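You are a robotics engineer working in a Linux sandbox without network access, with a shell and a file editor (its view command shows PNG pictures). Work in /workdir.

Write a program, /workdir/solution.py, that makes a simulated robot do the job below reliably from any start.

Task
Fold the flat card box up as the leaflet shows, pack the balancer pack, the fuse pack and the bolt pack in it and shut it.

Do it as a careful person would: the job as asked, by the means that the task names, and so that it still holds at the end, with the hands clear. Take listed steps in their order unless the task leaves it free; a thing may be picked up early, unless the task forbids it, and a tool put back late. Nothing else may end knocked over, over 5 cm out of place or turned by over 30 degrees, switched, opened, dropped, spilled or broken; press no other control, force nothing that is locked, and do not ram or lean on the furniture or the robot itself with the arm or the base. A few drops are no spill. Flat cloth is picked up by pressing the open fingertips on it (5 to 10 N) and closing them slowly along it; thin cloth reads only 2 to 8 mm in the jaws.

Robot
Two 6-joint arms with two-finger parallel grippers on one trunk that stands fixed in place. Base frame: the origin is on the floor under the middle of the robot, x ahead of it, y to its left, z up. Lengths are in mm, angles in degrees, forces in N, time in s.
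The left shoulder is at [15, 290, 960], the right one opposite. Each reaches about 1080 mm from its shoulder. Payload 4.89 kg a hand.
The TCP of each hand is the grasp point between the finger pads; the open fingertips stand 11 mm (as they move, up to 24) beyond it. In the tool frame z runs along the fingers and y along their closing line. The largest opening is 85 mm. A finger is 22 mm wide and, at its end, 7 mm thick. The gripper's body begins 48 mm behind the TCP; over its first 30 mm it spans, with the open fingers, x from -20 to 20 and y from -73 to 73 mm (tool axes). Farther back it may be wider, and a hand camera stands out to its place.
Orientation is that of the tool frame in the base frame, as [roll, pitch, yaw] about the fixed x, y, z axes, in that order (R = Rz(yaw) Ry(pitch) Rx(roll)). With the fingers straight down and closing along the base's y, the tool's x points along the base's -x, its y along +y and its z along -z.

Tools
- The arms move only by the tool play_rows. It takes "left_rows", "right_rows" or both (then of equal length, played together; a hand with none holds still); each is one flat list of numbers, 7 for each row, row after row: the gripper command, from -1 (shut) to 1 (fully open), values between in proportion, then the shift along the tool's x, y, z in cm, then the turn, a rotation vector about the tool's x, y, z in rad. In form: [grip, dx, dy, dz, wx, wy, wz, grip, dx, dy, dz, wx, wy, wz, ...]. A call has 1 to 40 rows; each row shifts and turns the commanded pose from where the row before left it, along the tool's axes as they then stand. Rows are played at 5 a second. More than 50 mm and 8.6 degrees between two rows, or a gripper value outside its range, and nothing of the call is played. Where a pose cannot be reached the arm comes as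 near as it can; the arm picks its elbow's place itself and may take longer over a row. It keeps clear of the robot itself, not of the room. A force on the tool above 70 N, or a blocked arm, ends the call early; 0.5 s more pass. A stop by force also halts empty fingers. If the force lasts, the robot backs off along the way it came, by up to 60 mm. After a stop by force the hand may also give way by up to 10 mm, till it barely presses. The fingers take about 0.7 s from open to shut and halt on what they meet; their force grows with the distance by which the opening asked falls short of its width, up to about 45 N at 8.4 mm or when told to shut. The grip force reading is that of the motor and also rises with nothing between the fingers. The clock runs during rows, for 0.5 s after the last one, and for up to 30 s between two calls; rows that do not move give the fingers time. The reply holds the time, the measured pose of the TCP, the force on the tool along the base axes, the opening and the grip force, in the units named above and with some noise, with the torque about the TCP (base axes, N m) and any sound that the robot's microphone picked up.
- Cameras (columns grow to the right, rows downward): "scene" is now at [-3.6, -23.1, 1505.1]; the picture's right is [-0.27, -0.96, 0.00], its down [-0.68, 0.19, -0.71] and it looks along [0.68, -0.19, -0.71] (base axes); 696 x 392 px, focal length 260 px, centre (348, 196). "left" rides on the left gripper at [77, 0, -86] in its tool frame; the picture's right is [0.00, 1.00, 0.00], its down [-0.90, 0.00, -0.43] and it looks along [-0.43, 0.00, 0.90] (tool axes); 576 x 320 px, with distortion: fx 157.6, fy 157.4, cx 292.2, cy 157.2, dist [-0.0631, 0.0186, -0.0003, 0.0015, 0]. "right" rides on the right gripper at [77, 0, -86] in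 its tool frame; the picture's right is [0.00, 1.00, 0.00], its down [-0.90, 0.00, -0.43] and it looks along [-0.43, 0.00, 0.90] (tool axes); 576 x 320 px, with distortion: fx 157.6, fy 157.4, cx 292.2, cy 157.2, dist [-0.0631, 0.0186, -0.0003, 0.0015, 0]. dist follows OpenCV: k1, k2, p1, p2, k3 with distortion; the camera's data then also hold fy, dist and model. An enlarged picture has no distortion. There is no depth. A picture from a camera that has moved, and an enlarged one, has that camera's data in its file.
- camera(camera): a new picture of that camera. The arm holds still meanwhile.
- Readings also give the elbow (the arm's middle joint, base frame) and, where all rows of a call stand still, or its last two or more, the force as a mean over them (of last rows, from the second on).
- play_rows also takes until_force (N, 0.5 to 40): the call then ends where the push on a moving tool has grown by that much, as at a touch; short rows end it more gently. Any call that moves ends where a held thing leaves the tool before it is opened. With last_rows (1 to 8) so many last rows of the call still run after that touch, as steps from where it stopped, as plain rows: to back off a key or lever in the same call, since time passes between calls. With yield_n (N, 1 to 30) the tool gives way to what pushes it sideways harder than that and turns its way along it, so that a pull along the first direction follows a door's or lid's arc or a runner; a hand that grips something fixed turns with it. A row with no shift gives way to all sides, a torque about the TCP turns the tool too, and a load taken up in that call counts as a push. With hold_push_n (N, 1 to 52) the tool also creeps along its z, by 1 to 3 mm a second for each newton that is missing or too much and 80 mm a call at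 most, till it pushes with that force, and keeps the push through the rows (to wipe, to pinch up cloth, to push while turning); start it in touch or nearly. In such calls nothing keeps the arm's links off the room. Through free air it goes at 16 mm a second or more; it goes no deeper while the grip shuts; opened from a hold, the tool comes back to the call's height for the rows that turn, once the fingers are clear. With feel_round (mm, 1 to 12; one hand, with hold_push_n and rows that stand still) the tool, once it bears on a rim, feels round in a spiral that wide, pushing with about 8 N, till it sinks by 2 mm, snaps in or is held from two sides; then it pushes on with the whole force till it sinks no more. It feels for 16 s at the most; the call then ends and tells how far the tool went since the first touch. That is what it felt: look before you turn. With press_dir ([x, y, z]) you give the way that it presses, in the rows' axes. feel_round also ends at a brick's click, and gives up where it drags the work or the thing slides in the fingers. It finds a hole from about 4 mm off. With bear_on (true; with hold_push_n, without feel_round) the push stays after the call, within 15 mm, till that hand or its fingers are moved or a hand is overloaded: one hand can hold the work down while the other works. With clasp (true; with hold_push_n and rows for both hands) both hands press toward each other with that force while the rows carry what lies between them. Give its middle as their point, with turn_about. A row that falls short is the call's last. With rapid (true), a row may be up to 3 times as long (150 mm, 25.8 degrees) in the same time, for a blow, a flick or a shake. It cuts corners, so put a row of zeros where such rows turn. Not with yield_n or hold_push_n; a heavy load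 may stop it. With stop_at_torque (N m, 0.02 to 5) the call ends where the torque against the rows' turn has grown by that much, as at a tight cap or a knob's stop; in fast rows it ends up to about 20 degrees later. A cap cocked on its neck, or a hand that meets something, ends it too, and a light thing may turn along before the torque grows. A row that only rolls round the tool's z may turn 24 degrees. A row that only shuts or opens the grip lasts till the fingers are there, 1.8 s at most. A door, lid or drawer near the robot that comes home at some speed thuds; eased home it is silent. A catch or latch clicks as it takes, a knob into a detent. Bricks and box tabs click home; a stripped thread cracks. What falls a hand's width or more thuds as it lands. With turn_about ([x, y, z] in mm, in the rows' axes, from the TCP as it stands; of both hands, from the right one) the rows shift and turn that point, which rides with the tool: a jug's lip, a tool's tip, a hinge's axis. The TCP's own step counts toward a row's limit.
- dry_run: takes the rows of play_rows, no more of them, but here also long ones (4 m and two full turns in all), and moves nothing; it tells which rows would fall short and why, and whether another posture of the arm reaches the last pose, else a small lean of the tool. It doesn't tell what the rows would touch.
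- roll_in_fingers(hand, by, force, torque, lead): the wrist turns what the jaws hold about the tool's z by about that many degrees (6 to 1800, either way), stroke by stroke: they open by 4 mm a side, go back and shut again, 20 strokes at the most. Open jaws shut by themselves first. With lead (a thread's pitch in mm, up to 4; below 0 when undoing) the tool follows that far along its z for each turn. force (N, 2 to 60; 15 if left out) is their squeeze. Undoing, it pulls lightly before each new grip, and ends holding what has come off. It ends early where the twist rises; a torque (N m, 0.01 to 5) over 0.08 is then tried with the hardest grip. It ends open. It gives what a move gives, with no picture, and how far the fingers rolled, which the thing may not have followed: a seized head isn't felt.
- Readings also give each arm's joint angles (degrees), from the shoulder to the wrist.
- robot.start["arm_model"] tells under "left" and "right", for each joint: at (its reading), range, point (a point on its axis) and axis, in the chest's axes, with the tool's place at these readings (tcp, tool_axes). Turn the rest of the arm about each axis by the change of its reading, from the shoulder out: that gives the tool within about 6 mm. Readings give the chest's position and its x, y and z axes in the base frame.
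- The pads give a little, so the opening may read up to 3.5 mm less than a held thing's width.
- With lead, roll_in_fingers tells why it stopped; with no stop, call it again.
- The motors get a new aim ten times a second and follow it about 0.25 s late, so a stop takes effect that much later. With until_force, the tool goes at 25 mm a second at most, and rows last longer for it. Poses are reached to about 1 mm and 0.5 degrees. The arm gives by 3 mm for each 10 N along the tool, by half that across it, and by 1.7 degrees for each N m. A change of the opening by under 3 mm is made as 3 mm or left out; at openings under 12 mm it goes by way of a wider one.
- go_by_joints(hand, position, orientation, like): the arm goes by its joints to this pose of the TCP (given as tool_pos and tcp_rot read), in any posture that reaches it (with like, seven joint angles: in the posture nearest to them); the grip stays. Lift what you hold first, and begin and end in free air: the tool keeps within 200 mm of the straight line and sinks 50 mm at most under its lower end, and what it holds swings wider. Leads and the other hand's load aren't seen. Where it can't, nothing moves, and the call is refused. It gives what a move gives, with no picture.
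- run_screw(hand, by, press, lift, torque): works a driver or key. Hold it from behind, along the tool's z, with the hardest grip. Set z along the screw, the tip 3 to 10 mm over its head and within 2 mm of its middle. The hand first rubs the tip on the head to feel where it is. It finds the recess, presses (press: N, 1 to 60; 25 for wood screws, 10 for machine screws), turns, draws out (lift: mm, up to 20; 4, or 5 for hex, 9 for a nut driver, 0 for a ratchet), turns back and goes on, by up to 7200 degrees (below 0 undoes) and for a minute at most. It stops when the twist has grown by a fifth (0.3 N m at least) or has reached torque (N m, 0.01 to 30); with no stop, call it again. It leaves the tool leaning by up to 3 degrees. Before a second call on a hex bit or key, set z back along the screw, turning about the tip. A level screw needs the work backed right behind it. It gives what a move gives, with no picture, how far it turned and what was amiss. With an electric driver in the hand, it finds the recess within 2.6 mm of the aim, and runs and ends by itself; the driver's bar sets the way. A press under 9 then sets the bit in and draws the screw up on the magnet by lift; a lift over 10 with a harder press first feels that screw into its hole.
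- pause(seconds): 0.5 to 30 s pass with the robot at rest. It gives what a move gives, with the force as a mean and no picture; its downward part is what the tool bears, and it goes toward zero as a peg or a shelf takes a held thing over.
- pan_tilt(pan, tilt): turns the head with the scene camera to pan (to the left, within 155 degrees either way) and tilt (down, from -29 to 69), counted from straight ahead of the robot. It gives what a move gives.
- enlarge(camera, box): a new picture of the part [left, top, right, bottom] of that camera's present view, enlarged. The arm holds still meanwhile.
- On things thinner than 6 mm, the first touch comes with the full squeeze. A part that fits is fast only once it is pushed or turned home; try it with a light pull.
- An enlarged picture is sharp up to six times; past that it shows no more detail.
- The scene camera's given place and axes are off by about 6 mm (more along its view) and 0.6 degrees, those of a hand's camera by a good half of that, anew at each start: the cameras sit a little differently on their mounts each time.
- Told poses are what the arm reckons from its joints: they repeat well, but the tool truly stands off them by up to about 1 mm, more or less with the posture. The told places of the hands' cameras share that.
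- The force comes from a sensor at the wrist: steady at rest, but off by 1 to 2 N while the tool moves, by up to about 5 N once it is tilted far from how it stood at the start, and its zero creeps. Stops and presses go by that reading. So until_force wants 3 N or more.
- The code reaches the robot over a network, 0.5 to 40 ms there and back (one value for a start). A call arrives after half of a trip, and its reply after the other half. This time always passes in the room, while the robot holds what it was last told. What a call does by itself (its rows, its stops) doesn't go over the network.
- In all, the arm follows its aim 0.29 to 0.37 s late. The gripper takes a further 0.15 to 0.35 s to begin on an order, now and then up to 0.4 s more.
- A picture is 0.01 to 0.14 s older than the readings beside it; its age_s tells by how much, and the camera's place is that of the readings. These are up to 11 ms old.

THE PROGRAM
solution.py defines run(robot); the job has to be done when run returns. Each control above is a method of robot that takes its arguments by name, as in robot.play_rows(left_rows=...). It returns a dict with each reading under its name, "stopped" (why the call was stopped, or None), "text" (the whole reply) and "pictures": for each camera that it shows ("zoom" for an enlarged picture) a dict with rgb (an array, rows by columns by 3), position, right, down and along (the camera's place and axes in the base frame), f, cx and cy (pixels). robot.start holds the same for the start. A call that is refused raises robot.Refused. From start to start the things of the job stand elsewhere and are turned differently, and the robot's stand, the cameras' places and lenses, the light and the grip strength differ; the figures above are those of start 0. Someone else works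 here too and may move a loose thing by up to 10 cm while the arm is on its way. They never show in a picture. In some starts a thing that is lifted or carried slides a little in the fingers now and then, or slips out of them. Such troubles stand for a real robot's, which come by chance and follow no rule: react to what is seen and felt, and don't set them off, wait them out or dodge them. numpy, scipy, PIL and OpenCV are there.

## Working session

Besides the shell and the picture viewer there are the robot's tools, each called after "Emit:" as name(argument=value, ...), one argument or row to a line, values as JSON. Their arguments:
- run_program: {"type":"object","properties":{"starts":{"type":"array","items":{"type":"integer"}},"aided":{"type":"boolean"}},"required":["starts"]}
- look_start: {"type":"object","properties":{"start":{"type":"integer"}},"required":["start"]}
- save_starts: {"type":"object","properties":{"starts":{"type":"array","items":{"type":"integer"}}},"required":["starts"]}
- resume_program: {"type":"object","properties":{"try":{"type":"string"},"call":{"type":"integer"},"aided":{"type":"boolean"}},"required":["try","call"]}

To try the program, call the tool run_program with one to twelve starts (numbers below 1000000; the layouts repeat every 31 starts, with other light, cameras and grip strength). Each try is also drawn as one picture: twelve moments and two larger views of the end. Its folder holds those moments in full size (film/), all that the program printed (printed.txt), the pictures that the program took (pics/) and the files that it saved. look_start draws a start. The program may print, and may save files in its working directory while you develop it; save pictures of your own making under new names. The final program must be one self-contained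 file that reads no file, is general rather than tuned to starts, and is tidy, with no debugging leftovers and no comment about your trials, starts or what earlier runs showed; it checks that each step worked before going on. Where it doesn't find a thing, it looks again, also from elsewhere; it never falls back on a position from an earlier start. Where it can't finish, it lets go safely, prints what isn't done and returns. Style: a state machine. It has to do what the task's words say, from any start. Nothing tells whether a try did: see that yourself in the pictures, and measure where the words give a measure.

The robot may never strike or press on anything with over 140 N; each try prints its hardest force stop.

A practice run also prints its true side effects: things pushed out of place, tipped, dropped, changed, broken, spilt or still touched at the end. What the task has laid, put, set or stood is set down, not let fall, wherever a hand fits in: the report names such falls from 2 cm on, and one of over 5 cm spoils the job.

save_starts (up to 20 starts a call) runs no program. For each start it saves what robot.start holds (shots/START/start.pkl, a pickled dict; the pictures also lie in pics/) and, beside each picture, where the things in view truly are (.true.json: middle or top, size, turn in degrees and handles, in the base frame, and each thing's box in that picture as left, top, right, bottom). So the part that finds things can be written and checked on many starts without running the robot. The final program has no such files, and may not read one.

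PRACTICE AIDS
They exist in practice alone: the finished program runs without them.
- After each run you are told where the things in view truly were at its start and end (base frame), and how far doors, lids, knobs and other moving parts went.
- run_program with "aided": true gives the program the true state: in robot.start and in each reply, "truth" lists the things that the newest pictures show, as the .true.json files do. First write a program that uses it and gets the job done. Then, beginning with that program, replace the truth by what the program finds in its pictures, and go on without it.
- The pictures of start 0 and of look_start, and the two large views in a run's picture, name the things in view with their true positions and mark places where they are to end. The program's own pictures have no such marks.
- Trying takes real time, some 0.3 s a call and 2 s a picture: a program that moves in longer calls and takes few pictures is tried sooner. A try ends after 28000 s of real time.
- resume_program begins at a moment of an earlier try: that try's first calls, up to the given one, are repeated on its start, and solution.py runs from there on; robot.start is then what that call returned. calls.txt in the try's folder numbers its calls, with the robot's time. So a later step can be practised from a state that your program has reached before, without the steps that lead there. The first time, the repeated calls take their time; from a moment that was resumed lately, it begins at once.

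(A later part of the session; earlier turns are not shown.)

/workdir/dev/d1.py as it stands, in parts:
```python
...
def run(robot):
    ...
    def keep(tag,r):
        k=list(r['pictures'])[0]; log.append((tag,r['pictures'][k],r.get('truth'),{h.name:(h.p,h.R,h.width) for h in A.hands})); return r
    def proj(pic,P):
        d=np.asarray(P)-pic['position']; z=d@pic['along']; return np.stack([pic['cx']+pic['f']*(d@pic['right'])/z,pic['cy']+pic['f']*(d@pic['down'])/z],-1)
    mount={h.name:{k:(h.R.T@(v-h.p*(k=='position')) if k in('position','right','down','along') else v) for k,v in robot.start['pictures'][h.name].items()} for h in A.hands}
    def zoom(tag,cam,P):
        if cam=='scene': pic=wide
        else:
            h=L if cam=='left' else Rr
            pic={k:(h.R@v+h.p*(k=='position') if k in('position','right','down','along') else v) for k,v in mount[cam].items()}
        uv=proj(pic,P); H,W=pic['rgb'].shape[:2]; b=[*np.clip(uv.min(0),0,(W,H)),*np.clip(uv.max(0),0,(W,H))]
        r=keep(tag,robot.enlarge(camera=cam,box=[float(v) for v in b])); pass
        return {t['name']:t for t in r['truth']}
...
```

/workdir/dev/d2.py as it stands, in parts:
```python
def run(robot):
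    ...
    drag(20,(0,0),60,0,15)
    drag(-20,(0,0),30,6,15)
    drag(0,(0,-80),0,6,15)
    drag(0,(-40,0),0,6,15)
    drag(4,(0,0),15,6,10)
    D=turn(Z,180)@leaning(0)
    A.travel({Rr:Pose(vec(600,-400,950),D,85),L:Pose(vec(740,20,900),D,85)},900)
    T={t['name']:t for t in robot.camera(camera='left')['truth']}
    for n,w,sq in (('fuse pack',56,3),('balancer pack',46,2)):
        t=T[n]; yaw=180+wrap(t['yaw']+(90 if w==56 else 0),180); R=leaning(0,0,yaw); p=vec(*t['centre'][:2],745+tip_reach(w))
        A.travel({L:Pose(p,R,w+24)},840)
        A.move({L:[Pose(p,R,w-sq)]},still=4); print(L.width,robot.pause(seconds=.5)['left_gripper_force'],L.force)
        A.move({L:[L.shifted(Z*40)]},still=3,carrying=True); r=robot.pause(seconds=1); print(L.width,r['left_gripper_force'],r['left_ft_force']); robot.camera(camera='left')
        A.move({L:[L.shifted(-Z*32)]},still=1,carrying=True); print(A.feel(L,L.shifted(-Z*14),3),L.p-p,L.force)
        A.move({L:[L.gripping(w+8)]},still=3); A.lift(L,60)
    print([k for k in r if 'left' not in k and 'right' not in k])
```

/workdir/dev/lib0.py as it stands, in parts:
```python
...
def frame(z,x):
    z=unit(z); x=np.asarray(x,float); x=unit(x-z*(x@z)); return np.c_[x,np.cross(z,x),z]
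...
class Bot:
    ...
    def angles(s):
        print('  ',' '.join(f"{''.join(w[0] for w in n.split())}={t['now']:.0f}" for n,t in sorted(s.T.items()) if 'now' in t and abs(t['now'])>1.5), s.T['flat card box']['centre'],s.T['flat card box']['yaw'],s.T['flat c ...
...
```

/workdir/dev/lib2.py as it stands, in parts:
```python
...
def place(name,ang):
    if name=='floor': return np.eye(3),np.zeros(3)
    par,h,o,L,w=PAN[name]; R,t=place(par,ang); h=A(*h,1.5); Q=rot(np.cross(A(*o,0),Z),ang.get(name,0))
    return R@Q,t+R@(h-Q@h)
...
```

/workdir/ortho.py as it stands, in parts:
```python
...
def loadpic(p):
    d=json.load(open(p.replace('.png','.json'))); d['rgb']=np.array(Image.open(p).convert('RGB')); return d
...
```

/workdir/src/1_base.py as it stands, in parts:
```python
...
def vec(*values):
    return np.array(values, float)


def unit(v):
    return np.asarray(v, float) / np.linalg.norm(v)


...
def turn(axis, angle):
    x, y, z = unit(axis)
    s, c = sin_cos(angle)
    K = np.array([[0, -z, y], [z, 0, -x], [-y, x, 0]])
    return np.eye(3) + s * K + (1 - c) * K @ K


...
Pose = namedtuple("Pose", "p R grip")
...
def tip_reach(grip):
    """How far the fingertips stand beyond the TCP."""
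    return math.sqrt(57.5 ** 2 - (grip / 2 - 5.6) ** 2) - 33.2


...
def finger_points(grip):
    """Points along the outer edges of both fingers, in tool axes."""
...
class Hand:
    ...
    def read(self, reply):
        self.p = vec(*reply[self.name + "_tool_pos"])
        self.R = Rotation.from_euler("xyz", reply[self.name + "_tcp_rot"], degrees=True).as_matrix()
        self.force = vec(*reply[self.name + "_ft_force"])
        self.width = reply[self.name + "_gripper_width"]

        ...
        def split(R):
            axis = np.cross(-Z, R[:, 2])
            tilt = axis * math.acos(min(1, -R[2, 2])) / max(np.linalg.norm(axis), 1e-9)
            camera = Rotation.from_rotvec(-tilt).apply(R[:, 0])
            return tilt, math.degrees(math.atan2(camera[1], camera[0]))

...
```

```bash
cd /workdir && cat > src/2_model.py <<'E'


# ---------------------------------------------------------------- the box and the packs

HALF_CARD = 1.5
SIDE_X, EAR_Y, FRONT_Y, BACK_Y, LID_Y, FLAP_Y, WING_X = 91.4, 70.7, -74.1, 74.2, 129.2, 267.1, 87
RIM = 58                     # height of the rolled front wall


class Panel:
    """A piece of the flat blank. Its outline begins and ends on the crease to its parent."""

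    def __init__(self, parent, outline, mirror=(1, 1)):
        self.parent = parent
        self.outline = np.array([(x * mirror[0], y * mirror[1], HALF_CARD) for x, y in outline])
        self.hinge = (self.outline[0] + self.outline[-1]) / 2
        self.along = np.abs(unit(self.outline[0] - self.outline[-1]))
        across = np.cross(Z, self.along)
        self.out = across * np.sign(across @ (self.outline.mean(0) - self.hinge))
        self.axis = np.cross(self.out, Z)
        self.length = ((self.outline - self.hinge) @ self.out).max()


def mirrored(half):
    return half + [(-x, y) for x, y in reversed(half)]


def lay_out_panels():
    panels = {
        "floor": Panel(None, mirrored([(SIDE_X, FRONT_Y), (SIDE_X, BACK_Y)])),
        "front wall": Panel("floor", mirrored([(93, FRONT_Y), (93, -129.1)])),
        "wall top": Panel("front wall", mirrored([(87, -129.1), (87, -136.1)])),
        "inner wall": Panel("wall top", mirrored([(87, -136.1), (87, -190), (69, -190), (69, -193),
                                                  (33, -193), (33, -190)])),
        "back wall": Panel("floor", mirrored([(93, BACK_Y), (93, LID_Y)])),
        "lid": Panel("back wall", mirrored([(WING_X, LID_Y), (WING_X, FLAP_Y)])),
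        "flap": Panel("lid", mirrored([(82, FLAP_Y), (70, 313)])),
    }
    side = [(SIDE_X, -EAR_Y), (146.4, -EAR_Y), (146.4, EAR_Y), (SIDE_X, EAR_Y)]
    ear = [(95, EAR_Y), (95, 130.7), (135, 130.7), (145, 110.7), (145, EAR_Y)]
    wing = [(WING_X, 135), (110, 147), (126, 166), (133.5, 188), (133.5, 243), (WING_X, 260)]
    for sign, where in ((1, "near"), (-1, "far")):
        panels[f"{where} side"] = Panel("floor", side, (sign, 1))
        panels[f"{where} back ear"] = Panel(f"{where} side", ear, (sign, 1))
        panels[f"{where} front ear"] = Panel(f"{where} side", ear, (sign, -1))
        panels[f"{where} wing"] = Panel("lid", wing, (sign, 1))
    return panels


PANELS = lay_out_panels()


class Thing:
    """Something that rests on the table: the middle of its foot and its turn."""

    def __init__(self, origin, yaw):
        self.origin, self.yaw = np.array(origin, float), yaw

    @property
    def axes(self):
        return turn(Z, self.yaw)

    def to_base(self, points):
        return self.origin + np.asarray(points, float) @ self.axes.T

    def to_own(self, points):
        return (points - self.origin) @ self.axes

    def corners(self):
        return np.concatenate(self.shapes())


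class Box(Thing):
    """The box with the angle of each crease: 0 is flat and 90 is folded."""

    def __init__(self, origin, yaw, angles=None):
        super().__init__(origin, yaw)
        self.angles = dict(angles or dict.fromkeys(PANELS, 0.0))

    def placed(self, origin, yaw):
        return Box(origin, yaw, self.angles)

    def bent(self, angles):
        return Box(self.origin, self.yaw, {**self.angles, **angles})

    def frames(self):
        """For each panel, the turn and shift that take the flat blank's points to the base frame."""
        frames = {"floor": (self.axes, self.origin)}
        for name, panel in PANELS.items():
            if panel.parent:
                R, shift = frames[panel.parent]
                fold = turn(panel.axis, self.angles[name])
                frames[name] = R @ fold, shift + R @ (panel.hinge - fold @ panel.hinge)
        return frames

    def shapes(self):
        return [PANELS[name].outline @ R.T + shift for name, (R, shift) in self.frames().items()]

    def pose(self, point, R, tool_point, grip=0):
        """The pose that puts a point of the tool on a point of the box; R is in the box's axes."""
        return Pose(self.to_base(point - R @ tool_point), self.axes @ R, grip)

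    def touching(self, name, out, along, R, gap=0, grip=0, finger=0):
        """The pose at which the fingers (or one of them) lie against a panel's outer face."""
        panel, (fold, shift) = PANELS[name], self.frames()[name]
        axes, hinge, R = fold @ np.c_[panel.out, panel.along, -Z], fold @ panel.hinge + shift, self.axes @ R
        points = finger_points(grip)
        points = points[points[:, 1] * finger >= 0]
        p = hinge + axes @ vec(out, along, 0) - R @ vec(0, finger * grip / 2, tip_reach(grip))
        local = (p + points @ R.T - hinge) @ axes
        half_width = ((panel.outline - panel.hinge) @ panel.along).max() + HALF_CARD
        facing = (local[:, 0] < panel.length) & (np.abs(local[:, 1]) < half_width)
        return Pose(p + axes[:, 2] * (HALF_CARD + gap - local[facing, 2].min()), R, grip)


PACK_SIZES = {"balancer": (72, 46, 18), "fuse": (56, 34, 17), "bolt": (60, 36, 17)}


class Pack(Thing):
    """A pack, with its size along its own x, y and z as it lies."""

    def __init__(self, name, origin, yaw, size=None):
        super().__init__(origin, yaw)
        self.name, self.size = name, size or PACK_SIZES[name]

    def placed(self, origin, yaw):
        return Pack(self.name, origin, yaw, self.size)

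    def shapes(self):
        cube = np.array([(x, y, z) for x in (-0.5, 0, 0.5) for y in (-0.5, 0, 0.5) for z in (0, 1)])
        return [self.to_base(cube * self.size)]
E
cat > src/3_vision.py <<'E'


# ---------------------------------------------------------------- pictures

class Camera:
    """A camera, with how far it sits off its told place (shift and turn, in its own axes)."""

    def __init__(self, robot, name, hand=None):
        self.robot, self.name, self.hand = robot, name, hand
        self.error = np.zeros(6)
        self.spread = vec(3, 3, 4, 0.4, 0.4, 0.4) * (1 if hand else 2)
        self.table_warmth = -0.18
        self.remember(robot.start["pictures"][name])

    def remember(self, picture):
        self.whole = picture
        self.held_at = self.hand and (self.hand.p, self.hand.R)

    def overview(self):
        self.remember(self.robot.camera(camera=self.name)["pictures"][self.name])
        return View(self, self.whole)

    def look_at(self, points, margin):
        """An enlarged picture of these points and a margin round them."""
        points = np.concatenate([points + vec(x, y, 0) * margin for x in (-1, 1) for y in (-1, 1)])
        if self.hand:
            p, R = self.held_at
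            points = p + (points - self.hand.p) @ self.hand.R @ R.T
        whole = View(self, self.whole)
        pixels, size = whole.project(points), vec(*whole.rgb.shape[1::-1])
        low = np.clip(pixels.min(0), 0, size - 40)
        box = [float(value) for value in (*low, *np.clip(pixels.max(0), low + 40, size))]
        return View(self, self.robot.enlarge(camera=self.name, box=box)["pictures"]["zoom"])


class View:
    """A picture together with the geometry of its camera."""

    def __init__(self, camera, picture):
        self.camera, self.picture = camera, picture
        self.rgb = cv2.GaussianBlur(np.asarray(picture["rgb"], np.float32), (0, 0), 0.7)
        self.f = picture["f"]
        self.correct()

    def correct(self):
        told = np.c_[self.picture["right"], self.picture["down"], self.picture["along"]]
        self.position = self.picture["position"] + told @ self.camera.error[:3]
        self.axes = told @ Rotation.from_rotvec(np.radians(self.camera.error[3:])).as_matrix()

    def project(self, points):
        local = (points - self.position) @ self.axes
        centre = vec(self.picture["cx"], self.picture["cy"]) - 0.5
        return centre + self.f * local[..., :2] / np.maximum(local[..., 2:], 1)

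    def colours(self, pixels):
        """The colours at a two-dimensional array of pixels; black outside the picture."""
        return cv2.remap(self.rgb, np.clip(pixels, -9, 9999).astype(np.float32), None, cv2.INTER_LINEAR)

    def kinds(self, rgb):
        """Which of these colours belong to the table, the card and each pack."""
        red, green, blue = np.moveaxis(np.log(rgb + 4), -1, 0)
        warm, yellow, lit = red - blue - self.camera.table_warmth, green - (red + blue) / 2, rgb.max(-1) > 62
        return {"lit": lit,
                "table": lit & (warm > -0.25) & (warm < 0.11),
                "card": lit & (warm > 0.52) & (warm < 1.5) & (yellow < 0.28),
                "balancer": lit & (warm < -0.45),
                "fuse": lit & (yellow > 0.33),
                "bolt": lit & (warm > 0.11) & (warm < 0.52) | (rgb.min(-1) > 245)}


class Grid:
    """Square cells on the table's top; rows run along x and columns along y."""

    def __init__(self, low, high, z, cell):
        self.low, self.z, self.cell = vec(*low[:2]), z, cell
        x, y = np.meshgrid(np.arange(low[0], high[0], cell), np.arange(low[1], high[1], cell), indexing="ij")
        self.points = np.stack([x, y, np.full(x.shape, z)], -1)
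        self.shape = x.shape

    def cells(self, points):
        index = np.clip(np.rint((points[..., :2] - self.low) / self.cell), 0, np.subtract(self.shape, 1)).astype(int)
        return index[..., 0], index[..., 1]

    def cover(self, shapes, eye=None):
        """The cells under convex shapes, or those that the shapes hide from an eye."""
        mask = np.zeros(self.shape, np.uint8)
        for shape in shapes:
            if eye is not None:
                shape = eye + (shape - eye) * (self.z - eye[2]) / np.minimum(shape[:, 2:] - eye[2], -10)
            corners = np.rint((shape[:, 1::-1] - self.low[::-1]) / self.cell * 16).astype(np.int32)
            cv2.fillConvexPoly(mask, cv2.convexHull(corners), 1, shift=4)
        return mask > 0

    def distance(self, mask):
        """Each cell's distance from the nearest marked one."""
        return cv2.distanceTransform((~mask).astype(np.uint8), cv2.DIST_L2, 5).clip(0, 1e4) * self.cell


def match(view, thing, kind, reach, yaws, cell):
    """Slides and turns a thing's silhouette over the picture; gives the best score (to 1) and place."""
    radius = 1.3 * np.linalg.norm(thing.corners() - thing.origin, axis=1).max() + 20
    grid = Grid(thing.origin[:2] - radius - reach, thing.origin[:2] + radius + reach, thing.origin[2], cell)
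    patch = Grid(thing.origin - radius, thing.origin + radius, thing.origin[2], cell)
    kinds = view.kinds(view.colours(view.project(grid.points)))
    speck, lettering = (np.ones((2 * round(size / cell) + 1,) * 2, np.uint8) for size in (1.2, 3))
    own = cv2.morphologyEx(kinds[kind].astype(np.uint8), cv2.MORPH_OPEN, speck)
    own = cv2.morphologyEx(own, cv2.MORPH_CLOSE, lettering)
    evidence = np.where(own, 1, -1.0 * kinds["lit"]).astype(np.float32)
    best = (-1, thing)
    for yaw in yaws:
        inside = patch.cover(thing.placed(thing.origin, yaw).shapes(), view.position)
        ring = (patch.distance(inside) < 6 + 1.5 * cell) & ~inside
        template = (0.6 * inside / inside.sum() - 0.4 * ring / ring.sum()).astype(np.float32)
        _, score, _, (column, row) = cv2.minMaxLoc(cv2.matchTemplate(evidence, template, cv2.TM_CCORR))
        if score > best[0]:
            best = score, thing.placed(thing.origin + vec(*(vec(row, column) * cell - reach), 0), yaw)
    return best


# ---------------------------------------------------------------- fitting the box's edges

NAMES = list(PANELS)


def sample_outlines():
    """Points along all outlines: place, outward direction, panel, and crease (0 on a cut edge)."""
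    samples = []
    for index, panel in enumerate(PANELS.values()):
        following = np.roll(panel.outline, -1, axis=0)
        winding = np.sign(np.cross(panel.outline, following)[:, 2].sum())
        for a, b in zip(panel.outline, following):
            count = int(np.linalg.norm(b - a) / 5)
            for point in np.linspace(a, b, 2 * count + 1)[1::2]:
                creases = [number for number, other in enumerate(PANELS.values())
                           if other.parent and abs((point - other.hinge) @ other.out) < 0.5
                           and np.linalg.norm(point - other.hinge) < np.linalg.norm(other.outline[0] - other.hinge)]
                samples.append((point, winding * np.cross(unit(b - a), Z), index, max(creases, default=0)))
    return [np.array(column) for column in zip(*samples)]


def hangs_on(name, ancestor):
    return name == ancestor or bool(name) and hangs_on(PANELS[name].parent, ancestor)


EDGE_POINT, EDGE_OUT, EDGE_PANEL, EDGE_CREASE = sample_outlines()
MOVED_BY = {ancestor: np.array([hangs_on(name, ancestor) for name in NAMES])[EDGE_PANEL] for ancestor in NAMES}
HULLS = {name: cv2.convexHull(panel.outline[:, :2].astype(np.float32))[:, 0] for name, panel in PANELS.items()}


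class Edges:
    """The edges of a box that a view should show, and how strong the picture's edges are beside them."""

    def __init__(self, view, box, search):
        frames = box.frames()
        R, shift = (np.array(part)[EDGE_PANEL] for part in zip(*frames.values()))
        middle = np.einsum("nij,nj->ni", R, EDGE_POINT) + shift
        out, normal = np.einsum("nij,nj->ni", R, EDGE_OUT), R[:, :, 2]
        sight = view.position - middle
        distance = np.linalg.norm(sight, axis=1)
        facing = (sight * normal).sum(1) / distance
        to_face = normal * np.sign(facing)[:, None] * HALF_CARD
        folded = np.array([box.angles[name] for name in NAMES])[EDGE_CREASE] > 35
        shown = ((EDGE_CREASE == 0) | folded & (facing < -0.25)) & ~self.hidden(view, frames, middle + to_face)
        cut_shown = (EDGE_CREASE == 0) & ((sight * out).sum(1) > 0)

        pixel = view.project(middle + to_face)
        shown &= ((pixel > 4) & (pixel < vec(*view.rgb.shape[1::-1]) - 5)).all(1)
        slope = np.stack([view.project(middle + to_face + axis) - pixel for axis in (X, Y, Z)], -1)
        across = np.einsum("nij,nj->ni", slope, np.cross(normal, out))[:, ::-1] * (1, -1)
        across /= np.maximum(np.linalg.norm(across, axis=1, keepdims=True), 1e-9)
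        scale = np.maximum(view.f / distance, 1.0)
        behind = np.where(cut_shown[:, None], view.project(middle - to_face), pixel)

        self.offsets = np.arange(-search, search + 0.1, 0.5)
        lanes = (across * scale[:, None])[:, None] * np.arange(-search - 1, search + 1.1, 0.5)[:, None]
        strips = [view.colours(line[:, None] + lanes) for line in (pixel, behind)]
        tones = [np.log(strip + 20) for strip in strips]
        strength = sum(np.tanh(np.linalg.norm(tone[:, 3:-1] - tone[:, 1:-3], axis=2) / 0.3) for tone in tones) / 2
        kinds = view.kinds(strips[0])
        near_card = cv2.dilate(kinds["card"].astype(np.uint8), np.ones((1, 25), np.uint8))
        self.index = np.flatnonzero(shown & kinds["lit"].any(1))
        self.strength = (strength * near_card)[self.index]
        self.points = middle[self.index]
        self.gradient = (np.einsum("ni,nij->nj", across, slope) / scale[:, None])[self.index]

    @staticmethod
    def hidden(view, frames, points):
        hidden = np.zeros(len(points), bool)
        for number, (name, (R, shift)) in enumerate(frames.items()):
            eye, flat = (view.position - shift) @ R - Z * HALF_CARD, (points - shift) @ R - Z * HALF_CARD
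            beyond = np.flatnonzero((flat[:, 2] * np.sign(eye[2]) < -2) & (EDGE_PANEL != number))
            hit = (eye + (flat[beyond] - eye) * eye[2] / (eye[2] - flat[beyond, 2:]))[:, None, :2] - HULLS[name]
            sides = np.roll(HULLS[name], -1, axis=0) - HULLS[name]
            within = (sides[:, 0] * hit[..., 1] - sides[:, 1] * hit[..., 0]) / np.linalg.norm(sides, axis=1)
            hidden[beyond] |= (within > -2).all(1)
        return hidden

    def misses(self, window):
        """For each point, how far off the likeliest edge lies, and its strength."""
        best = (self.strength * np.exp(-0.5 * (self.offsets / window) ** 2)).argmax(1)
        near = np.abs(self.offsets - self.offsets[best][:, None]) <= 1
        weight = near * self.strength ** 3 + 1e-9 * near
        return (weight @ self.offsets) / weight.sum(1), self.strength[np.arange(len(best)), best]

    def support(self, name="floor"):
        """How well the picture bears out a panel and all that hangs on it, from 0 to 1."""
        found = self.strength[MOVED_BY[name][self.index]][:, np.abs(self.offsets) <= 1]
        return np.minimum(found.max(1, initial=0) / 0.4, 1).sum() / (len(found) + 4)


def scan_angle(views, box, name, low, high):
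    """Tries a crease through a range of angles and keeps the one that the pictures bear out best."""
    def merit(angle):
        support = sum(Edges(view, box.bent({name: angle}), 5).support(name) for view in views) / len(views)
        return support - 0.002 * abs(angle - box.angles[name])

    box.angles[name] = float(max(np.arange(low, high, 130 / (PANELS[name].length + 10)), key=merit))


def fit_box(views, box, loose=(), windows=(6, 4, 2.5, 1.5, 1.5), calibrate=False, height_spread=0.01):
    """Fits the box's place and folded creases, and if asked the cameras' errors, to the pictures' edges."""
    creases = [name for name in NAMES if box.angles[name] or name in loose]
    cameras = list(dict.fromkeys(view.camera for view in views)) if calibrate else []
    spread = np.concatenate([[30, 30, height_spread, 10], [10 if name in loose else 1 for name in creases],
                             *[camera.spread for camera in cameras]])
    moved = np.concatenate([np.zeros(4 + len(creases)), *[camera.error for camera in cameras]])
    for window in windows:
        frames, rows, misses, weights = box.frames(), [], [], []
        for view in views:
            edges = Edges(view, box, max(5, 2 * window))

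            def swing(axis, pivot):
                return np.radians((np.cross(axis, edges.points - pivot) * edges.gradient).sum(1))

            columns = [*edges.gradient.T, swing(Z, box.origin)]
            for name in creases:
                R, shift = frames[name]
                columns.append(swing(R @ PANELS[name].axis, R @ PANELS[name].hinge + shift) * MOVED_BY[name][edges.index])
            for camera in cameras:
                own = -float(camera is view.camera)
                columns += [own * edges.gradient @ axis for axis in view.axes.T]
                columns += [own * swing(axis, view.position) for axis in view.axes.T]
            miss, strength = edges.misses(window)
            rows.append(np.transpose(columns))
            misses.append(miss)
            weights.append(np.clip(strength / 0.4 - 0.3, 0, 1))
        rows, misses, weights = map(np.concatenate, (rows, misses, weights))
        step = np.zeros(len(spread))
        for tolerance in (window, window / 2, window / 3, window / 3):
            weight = weights / (1 + ((misses - rows @ step) / max(tolerance, 0.7)) ** 2)
            step = np.linalg.solve((rows.T * weight) @ rows + np.diag(spread ** -2.0),
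                                   (rows.T * weight) @ misses - moved / spread ** 2)
        moved += step
        box.origin, box.yaw = box.origin + step[:3], box.yaw + step[3]
        for name, change in zip(creases, step[4:]):
            box.angles[name] += change
        for camera, change in zip(cameras, step[4 + len(creases):].reshape(-1, 6)):
            camera.error = camera.error + change
        for view in views:
            view.correct()
    return min(Edges(view, box, 5).support() for view in views)
E
cat > dev/vt.py <<'E'
import pickle,time,sys,glob,json
from PIL import Image
for f in ('1_base','2_model','3_vision'): exec(open(f'/workdir/src/{f}.py').read())
np.set_printoptions(precision=2,suppress=True,linewidth=200)
class Cam:
    def __init__(s,name): s.name=name; s.error=np.zeros(6); s.spread=vec(3,3,4,.4,.4,.4)*(2 if name=='scene' else 1); s.table_warmth=-.18
def draw(view,box,k=2):
    im=cv2.resize(np.asarray(view.picture['rgb']),None,fx=k,fy=k,interpolation=cv2.INTER_CUBIC).copy(); e=Edges(view,box,5); m,s=e.misses(1.5)
    for p,mm,ss in zip(view.project(e.points),m,s): cv2.circle(im,tuple(int(v*16) for v in (p+.5)*k-.5),20,(0,255,0) if abs(mm)<1.2 and ss>.2 else (255,0,0),-1,cv2.LINE_AA,4)
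    return im
def camof(p,hands):
    for n,(q,R,w) in hands.items():
        if np.linalg.norm(p['position']-q)<200: return n
    return 'scene'
def tile(ims,cols,path='/workdir/v/m.png'):
    H=max(i.shape[0] for i in ims); W=max(i.shape[1] for i in ims); o=np.zeros((H*((len(ims)+cols-1)//cols),W*cols,3),np.uint8)
    for k,i in enumerate(ims): o[k//cols*H:k//cols*H+i.shape[0],k%cols*W:k%cols*W+i.shape[1]]=i
    Image.fromarray(o).save(path)
E
cat > dev/t1.py <<'E'
exec(open('/workdir/dev/vt.py').read())
acc=[];M=[]
for s in (2,10,19):
    log=pickle.load(open(f'runs/036_start{s}/log.pkl','rb')); T={t['name']:t for t in log[1][2]}; C={n:Cam(n) for n in('scene','left','right')}
    V=[(tag,View(C[camof(p,h)],p)) for tag,p,t,h in log]
    t0=time.time(); sc,b=match(V[0][1],Box((850,-300,740),180),'card',vec(350,500),range(0,360,6),8); print(s,sc,b.origin,b.yaw,time.time()-t0,T['flat card box']['centre'],T['flat card box']['yaw']%360)
    sc,b=match(V[2][1],b,'card',24,b.yaw+np.arange(-5,6),3); t0=time.time()
    print(sc,fit_box([V[2][1]],b),b.origin,b.yaw,time.time()-t0)
    b0=b.placed(b.origin,b.yaw)
    hv=[v for t,v in V if t=='cal']
    print(fit_box(hv+[V[2][1]],b,windows=(14,10,6,4,2.5,1.5,1.5,1.5),calibrate=True),b.origin,b.yaw,[c.error for c in C.values()])
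    g=Grid((-160,-205),(160,325),3,.4)
    for v in hv+[V[2][1]]:
        e=Edges(v,b,5); m,st=e.misses(2.5); sg=(e.gradient*(EDGE_OUT[e.index]@b.axes.T)).sum(1); o=np.full(len(EDGE_POINT),np.nan); o[e.index]=np.where(st>.25,m/sg,np.nan); M.append(o)
    v=V[2][1]; acc.append(v.colours(v.project(b.to_base(g.points))))
im=np.mean(acc,0).astype(np.uint8)
for p in PANELS.values(): cv2.polylines(im,[((p.outline[:,1::-1]-g.low[::-1])/.4*16).astype(np.int32)],True,(255,0,0),1,cv2.LINE_AA,4)
tile([im],1)
E
python3 dev/t1.py
```

```text
2 0.7893031239509583 [ 708. -256.  740.] 198 0.13120675086975098 [715.0, -257.0, 741.0] 201.0Traceback (most recent call last):
  File "/workdir/dev/t1.py", line 8, in <module>
    print(sc,fit_box([V[2][1]],b),b.origin,b.yaw,time.time()-t0)
             ~~~~~~~^^^^^^^^^^^^^
  File "<string>", line 230, in fit_box
  File "<string>", line 182, in __init__
ValueError: operands could not be broadcast together with shapes (1113,49) (1113,53) 
```

View /workdir/v/m.png

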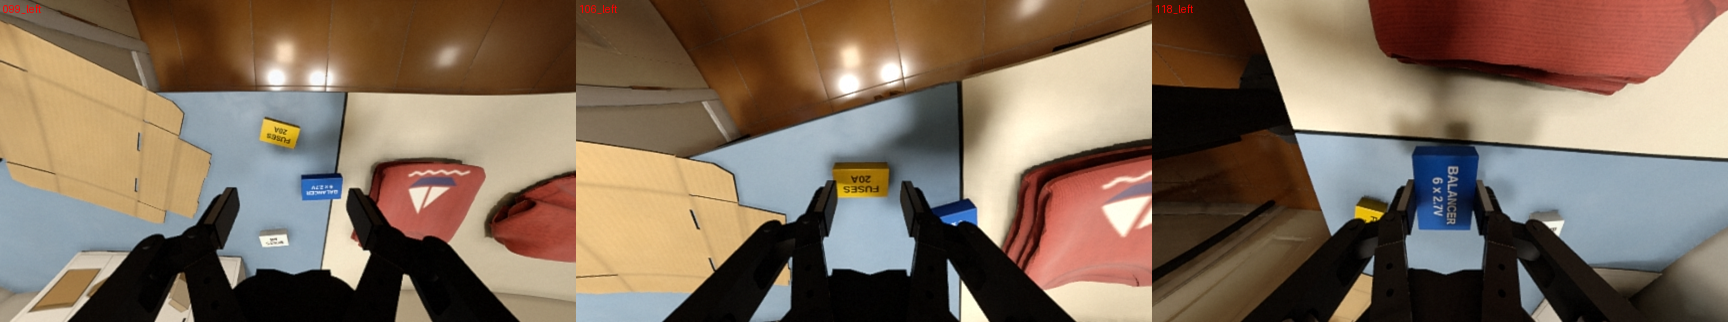

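```bash
cd /workdir && sed -i 's/self.strength = (strength \* near_card)\[self.index\]/self.strength = (strength * near_card[:, 2:-2])[self.index]/' src/3_vision.py && python3 dev/t1.py
```

```text
2 0.7893031239509583 [ 708. -256.  740.] 198 0.1136019229888916 [715.0, -257.0, 741.0] 201.0
0.8941420316696167 0.871937 [ 709.15 -255.2   740.  ] 200.5427423249932 0.04905200004577637
0.9571572 [ 716.05 -257.38  740.  ] 200.62238665951864 [array([-1.44, -6.04, -5.42, -0.01,  0.08, -0.12]), array([ 2.26, -1.6 , -3.24, -0.19,  0.16, -0.27]), array([-0.16,  1.25,  0.76,  0.22, -0.08,  0.21])]
10 0.8136667609214783 [ 796. -280.  740.] 192 0.11126828193664551 [820.0, -282.0, 741.0] 189.0
0.9117611646652222 0.8649598 [ 799.88 -281.35  740.  ] 188.62036712894962 0.04426312446594238
0.93736154 [ 820.73 -282.9   740.  ] 189.33527399103684 [array([ 3.72,  0.54,  8.05,  0.59, -0.35, -0.43]), array([-2.12, -1.94,  2.42, -0.22,  0.23, -0.14]), array([ 1.05,  2.61, -2.67,  0.08,  0.04,  0.31])]
19 0.7975426912307739 [ 820. -208.  740.] 144 0.1093132495880127 [827.0, -224.0, 741.0] 145.0
0.8409419655799866 0.8735007 [ 823.94 -207.06  740.  ] 144.58732882706045 0.040570974349975586
0.9549333 [ 827.1  -224.72  740.  ] 145.11591852894017 [array([ 7.53, -0.73, -2.03,  0.24,  0.45, -0.58]), array([-1.26, -1.28, -2.74,  0.32,  0.16, -0.58]), array([ 1.06,  0.15,  5.64,  0.31,  0.1 , -0.14])]
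```

View /workdir/v/m.png

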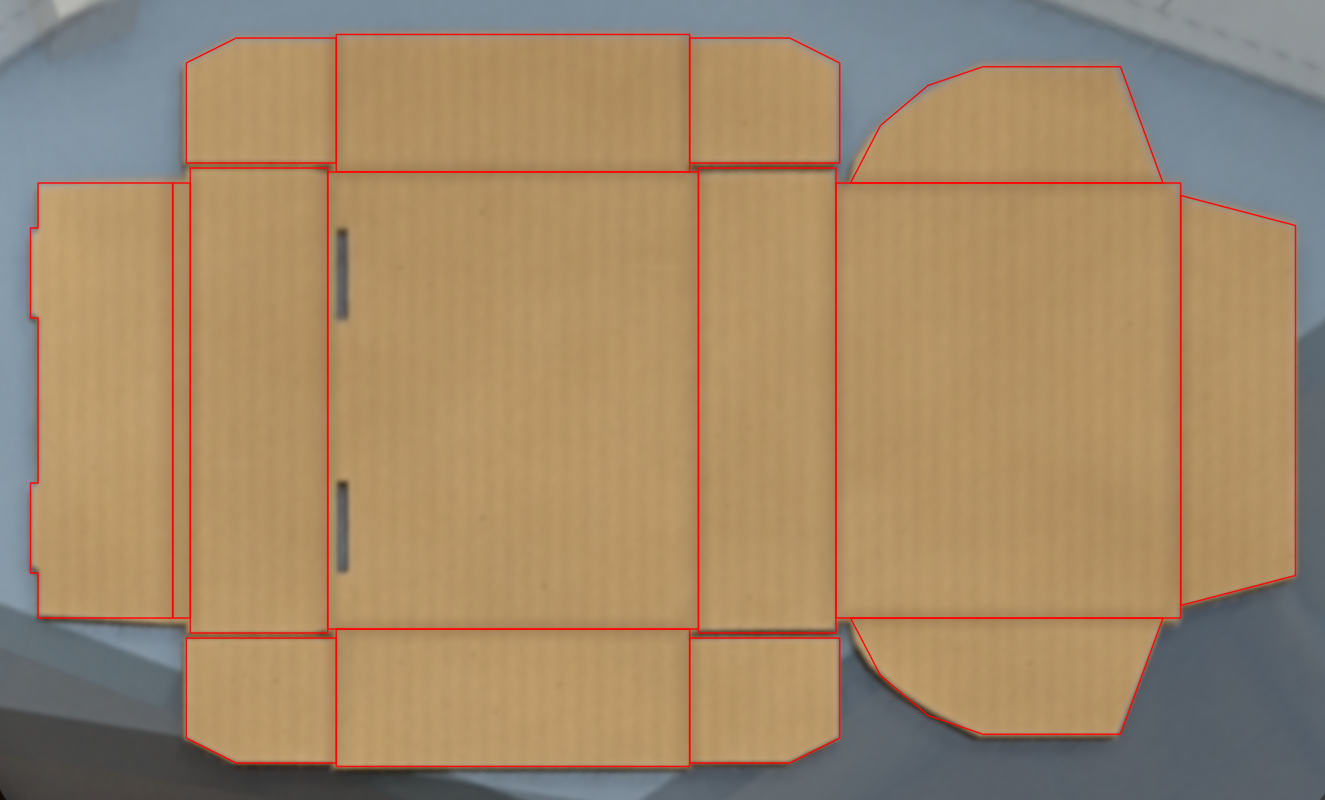

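```bash
cd /workdir && python3 - <<'E'
s=open('src/2_model.py').read()
s=s.replace("mirrored([(87, -129.1), (87, -136.1)])","mirrored([(88.5, -129.1), (88.5, -136.1)])").replace("mirrored([(87, -136.1), (87, -190), (69, -190), (69, -193),","mirrored([(88.5, -136.1), (86, -190), (69, -190), (69, -193),")
s=s.replace("[(WING_X, 135), (110, 147), (126, 166), (133.5, 188), (133.5, 243), (WING_X, 260)]","[(WING_X, 133), (103, 140.5), (117, 153), (127, 168), (133.5, 185), (133.5, 243), (WING_X, 260)]")
open('src/2_model.py','w').write(s)
E
cat >> dev/t1.py <<'E'
import warnings; warnings.simplefilter('ignore')
m=np.nanmedian(M,0)
for i,(n,p) in enumerate(PANELS.items()):
    k=np.flatnonzero((EDGE_PANEL==i)&(EDGE_CREASE==0))
    if len(k): print(n,*['(%.0f,%.0f):%.1f'%(*EDGE_POINT[g].mean(0)[:2],np.nanmedian(m[g])) for g in np.split(k,np.flatnonzero((np.abs(np.diff(EDGE_OUT[k],axis=0)).sum(1)>.01)|(np.abs((np.diff(EDGE_POINT[k],axis=0)*EDGE_OUT[k[1:]]).sum(1))>.5))+1)])
E
python3 dev/t1.py | tail -16; cat > dev/t2.py <<'E'
exec(open('/workdir/dev/vt.py').read())
from ortho import loadpic
C=Cam('scene')
def V(r,i):
    p=loadpic(sorted(glob.glob(f'runs/{r}_start9/pics/*zoom.png'))[i]); return View(C,{k:np.array(v) if isinstance(v,list) else v for k,v in p.items()})
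v=V('015',1); b=Box((697,-217,740),180); sc,b=match(v,b,'card',30,range(175,186),3); fit_box([v],b); print(b.origin,b.yaw)
C.error[:3]=v.axes.T@(vec(697,-217,740)-b.origin); v.correct(); b.origin=vec(697,-217,740); fit_box([v],b,calibrate=True); print(b.origin,b.yaw,C.error)
def A(**k):
    N={'s':['near side','far side'],'fe':['near front ear','far front ear'],'be':['near back ear','far back ear'],'fw':['front wall','wall top','inner wall'],'w':['near wing','far wing'],'f':['flap'],'a':['back wall'],'l':['lid']}
    return {n:float(v) for a,v in k.items() for n in N[a]}
ims=[]
for r,i,c,ang,loose in (('015',-1,(697,-217),A(s=84,fe=88,be=88),A(s=0,fe=0,be=0)),('024',1,(697,-217),A(s=88,fe=90,be=84,fw=90),{'front wall':0}),('024',-1,(697,-110),A(s=88,fe=90,be=84,fw=90,w=85,f=50),A(w=0,f=0)),
    ('031',1,(668,-108),A(s=90,fe=90,be=90,fw=90,w=85,f=50),A(w=0,f=0,be=0)),('031',2,(668,-108),A(s=90,fe=90,be=96,fw=90,w=91,f=50,a=50,l=4),A(a=0,l=0,f=0)),('031',-1,(668,-108),A(s=90,fe=90,be=96,fw=90,w=91,f=50,a=90,l=52),A(l=0,f=0)),('034',-1,(668,-108),A(s=90,fe=90,be=90,fw=90,w=91,f=90,a=90,l=90),A(l=0)),('034',4,(668,-108),A(s=90,fe=90,be=90,fw=90,w=91,f=90,a=88,l=75),A(l=0,f=0))):
    v=V(r,i); t0=time.time(); b=Box((*c,740),180).bent(ang); sc,b=match(v,b,'card',120,range(170,191,2),3); o=b.origin
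    fit_box([v],b,loose)
    for n in loose:
        if 'side' not in n: scan_angle([v],b,n,-4,125)
    sup=fit_box([v],b,loose,(3,2,1.5)); e=Edges(v,b,5)
    print(r,i,'%.2f %.2f'%(sc,sup),o,b.origin,'%.1f'%b.yaw,{n:(round(b.angles[n]),round(float(e.support(n)),2)) for n in loose},'%.1fs'%(time.time()-t0)); ims.append(draw(v,b,1))
tile(ims,2)
E
PYTHONPATH=. python3 dev/t2.py; grep -v 'changed by' runs/015_start9/printed.txt | tail -1
```

```text
0.96149784 [ 827.   -224.85  740.  ] 145.11819411639013 [array([ 6.38, -0.43, -2.13,  0.25,  0.51, -0.59]), array([-1.28, -1.19, -2.73,  0.34,  0.15, -0.55]), array([ 1.16,  0.26,  5.6 ,  0.33,  0.09, -0.16])]
floor (91,0):0.5 (-91,0):0.5
front wall (93,-102):-0.3 (0,-129):1.1 (-93,-102):-0.2
wall top (88,-133):0.3 (-88,-133):0.0
inner wall (87,-163):0.1 (78,-190):-0.5 (51,-193):-0.6 (-0,-190):-0.3 (-51,-193):-0.3 (-78,-190):-0.3 (-87,-163):-0.0
back wall (93,102):-0.9 (0,129):-0.3 (-93,102):-0.8
lid (87,198):0.7 (0,267):-0.4 (-87,198):0.2
flap (76,290):0.4 (0,313):0.2 (-76,290):0.6
near side (94,-71):0.5 (146,0):0.2 (94,71):-0.3
near back ear (95,101):0.2 (115,131):-0.3 (140,121):-0.5 (145,91):-0.2
near front ear (95,-101):-0.1 (115,-131):0.4 (140,-121):-0.0 (145,-91):-0.1
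near wing (95,137):-0.3 (110,147):-0.6 (122,160):-1.7 (130,176):-1.2 (134,214):0.5 (110,252):-0.1
far side (-94,-71):0.9 (-146,0):0.1 (-94,71):-0.2
far back ear (-95,101):0.1 (-115,131):-0.7 (-140,121):-0.3 (-145,91):-0.1
far front ear (-95,-101):-0.3 (-115,-131):0.6 (-140,-121):0.1 (-145,-91):-0.1
far wing (-95,137):-0.0 (-110,147):-0.3 (-122,160):-1.3 (-130,176):-0.7 (-134,214):0.8 (-110,252):-0.5
   lbe=84 lfe=83 ls=80 rbe=79 rfe=85 rs=80 [698.0, -218.0, 741.0] 180.0 0Traceback (most recent call last):
  File "/workdir/dev/t2.py", line 1, in <module>
    exec(open('/workdir/dev/vt.py').read())
    ~~~~^^^^^^^^^^^^^^^^^^^^^^^^^^^^^^^^^^^
  File "<string>", line 3, in <module>
  File "<string>", line 10, in <module>
ModuleNotFoundError: No module named 'cv2'
```

View /workdir/v/m.png

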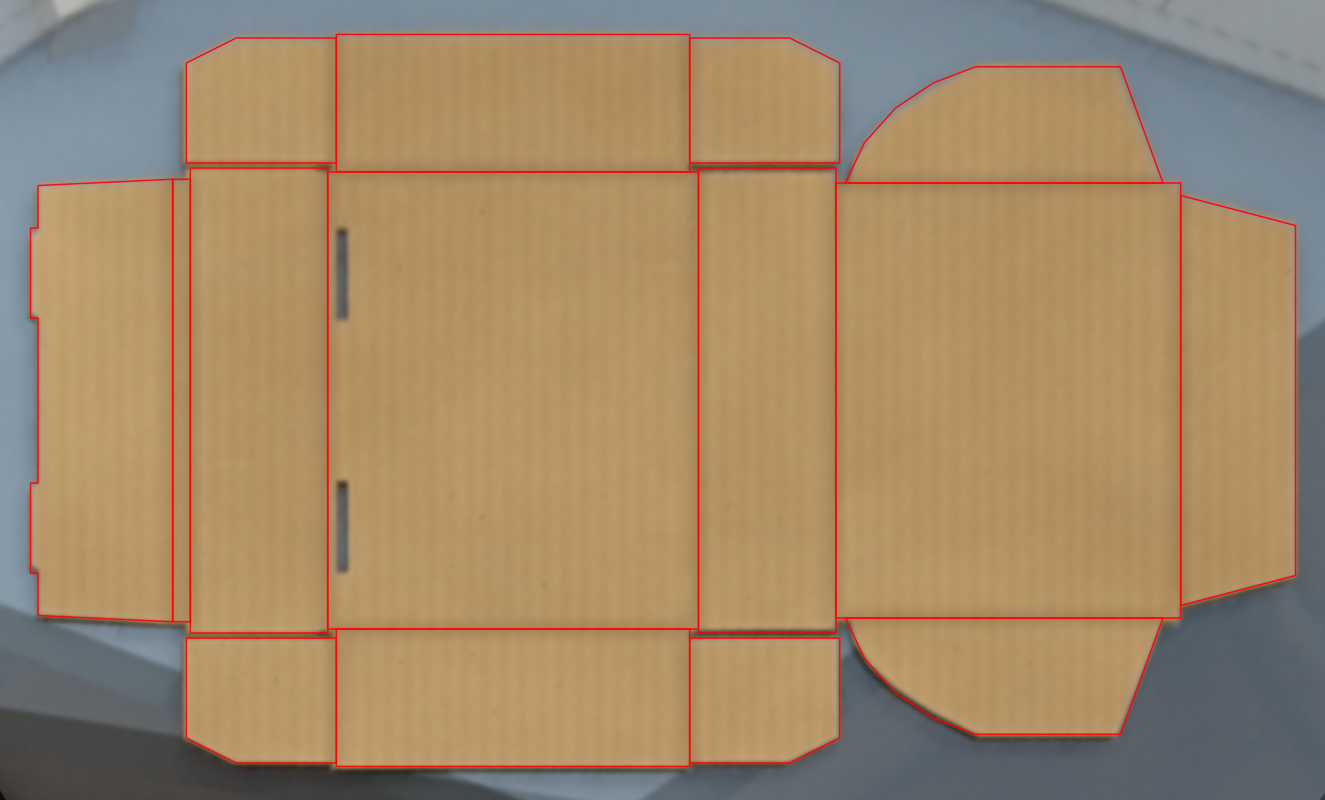

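```bash
cd /workdir && python3 - <<'E'
s=open('src/2_model.py').read()
s=s.replace("(117, 153), (127, 168), (133.5, 185), (133.5, 243)","(116.3, 153.6), (125.5, 168.7), (134, 186), (134, 243)").replace("mirrored([(93, BACK_Y), (93, LID_Y)])","mirrored([(92.2, BACK_Y), (92.2, LID_Y)])")
open('src/2_model.py','w').write(s)
E
sed -i '1a sys.path.append("/workdir")' dev/vt.py; python3 dev/t2.py
```

```text
[ 695.2  -202.06  740.  ] 179.8941246297018
[ 703.51 -219.03  740.  ] 179.66606805599105 [-0.04  0.1  -0.49  0.38  0.46 -0.5 ]
015 -1 0.60 0.94 [ 706. -220.  740.] [ 703.76 -220.02  740.  ] 179.6 {'near side': (78, 0.92), 'far side': (79, 0.94), 'near front ear': (84, 0.85), 'far front ear': (82, 0.89), 'near back ear': (80, 0.87), 'far back ear': (93, 0.83)} 1.9s
024 1 0.40 0.94 [ 703. -220.  740.] [ 704.65 -219.72  740.  ] 179.5 {'front wall': (80, 0.77)} 0.6s
024 -1 0.24 0.84 [ 697. -110.  740.] [ 700.01 -110.42  740.  ] 181.0 {'near wing': (90, 0.88), 'far wing': (90, 0.67), 'flap': (102, 0.76)} 1.3s
031 1 0.53 0.91 [ 674. -108.  740.] [ 672.86 -109.3   740.  ] 179.6 {'near wing': (91, 0.89), 'far wing': (91, 0.53), 'flap': (37, 0.79), 'near back ear': (97, 0.85), 'far back ear': (96, 0.85)} 2.2s
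031 2 0.52 0.95 [ 674. -108.  740.] [ 674.37 -109.69  740.  ] 179.6 {'back wall': (41, 0.91), 'lid': (0, 0.9), 'flap': (40, 0.92)} 2.0s
031 -1 0.52 0.57 [ 686. -102.  740.] [ 679.07 -100.47  740.  ] 187.8 {'lid': (125, 0.62), 'flap': (22, 0.0)} 1.5s
034 -1 0.65 0.90 [ 680. -105.  740.] [ 673.13 -106.02  740.  ] 181.4 {'lid': (89, 0.96)} 1.2s
034 4 0.37 0.77 [ 698. -111.  740.] [ 684.01 -110.29  740.  ] 177.2 {'lid': (72, 0.83), 'flap': (106, 0.76)} 1.5s
```

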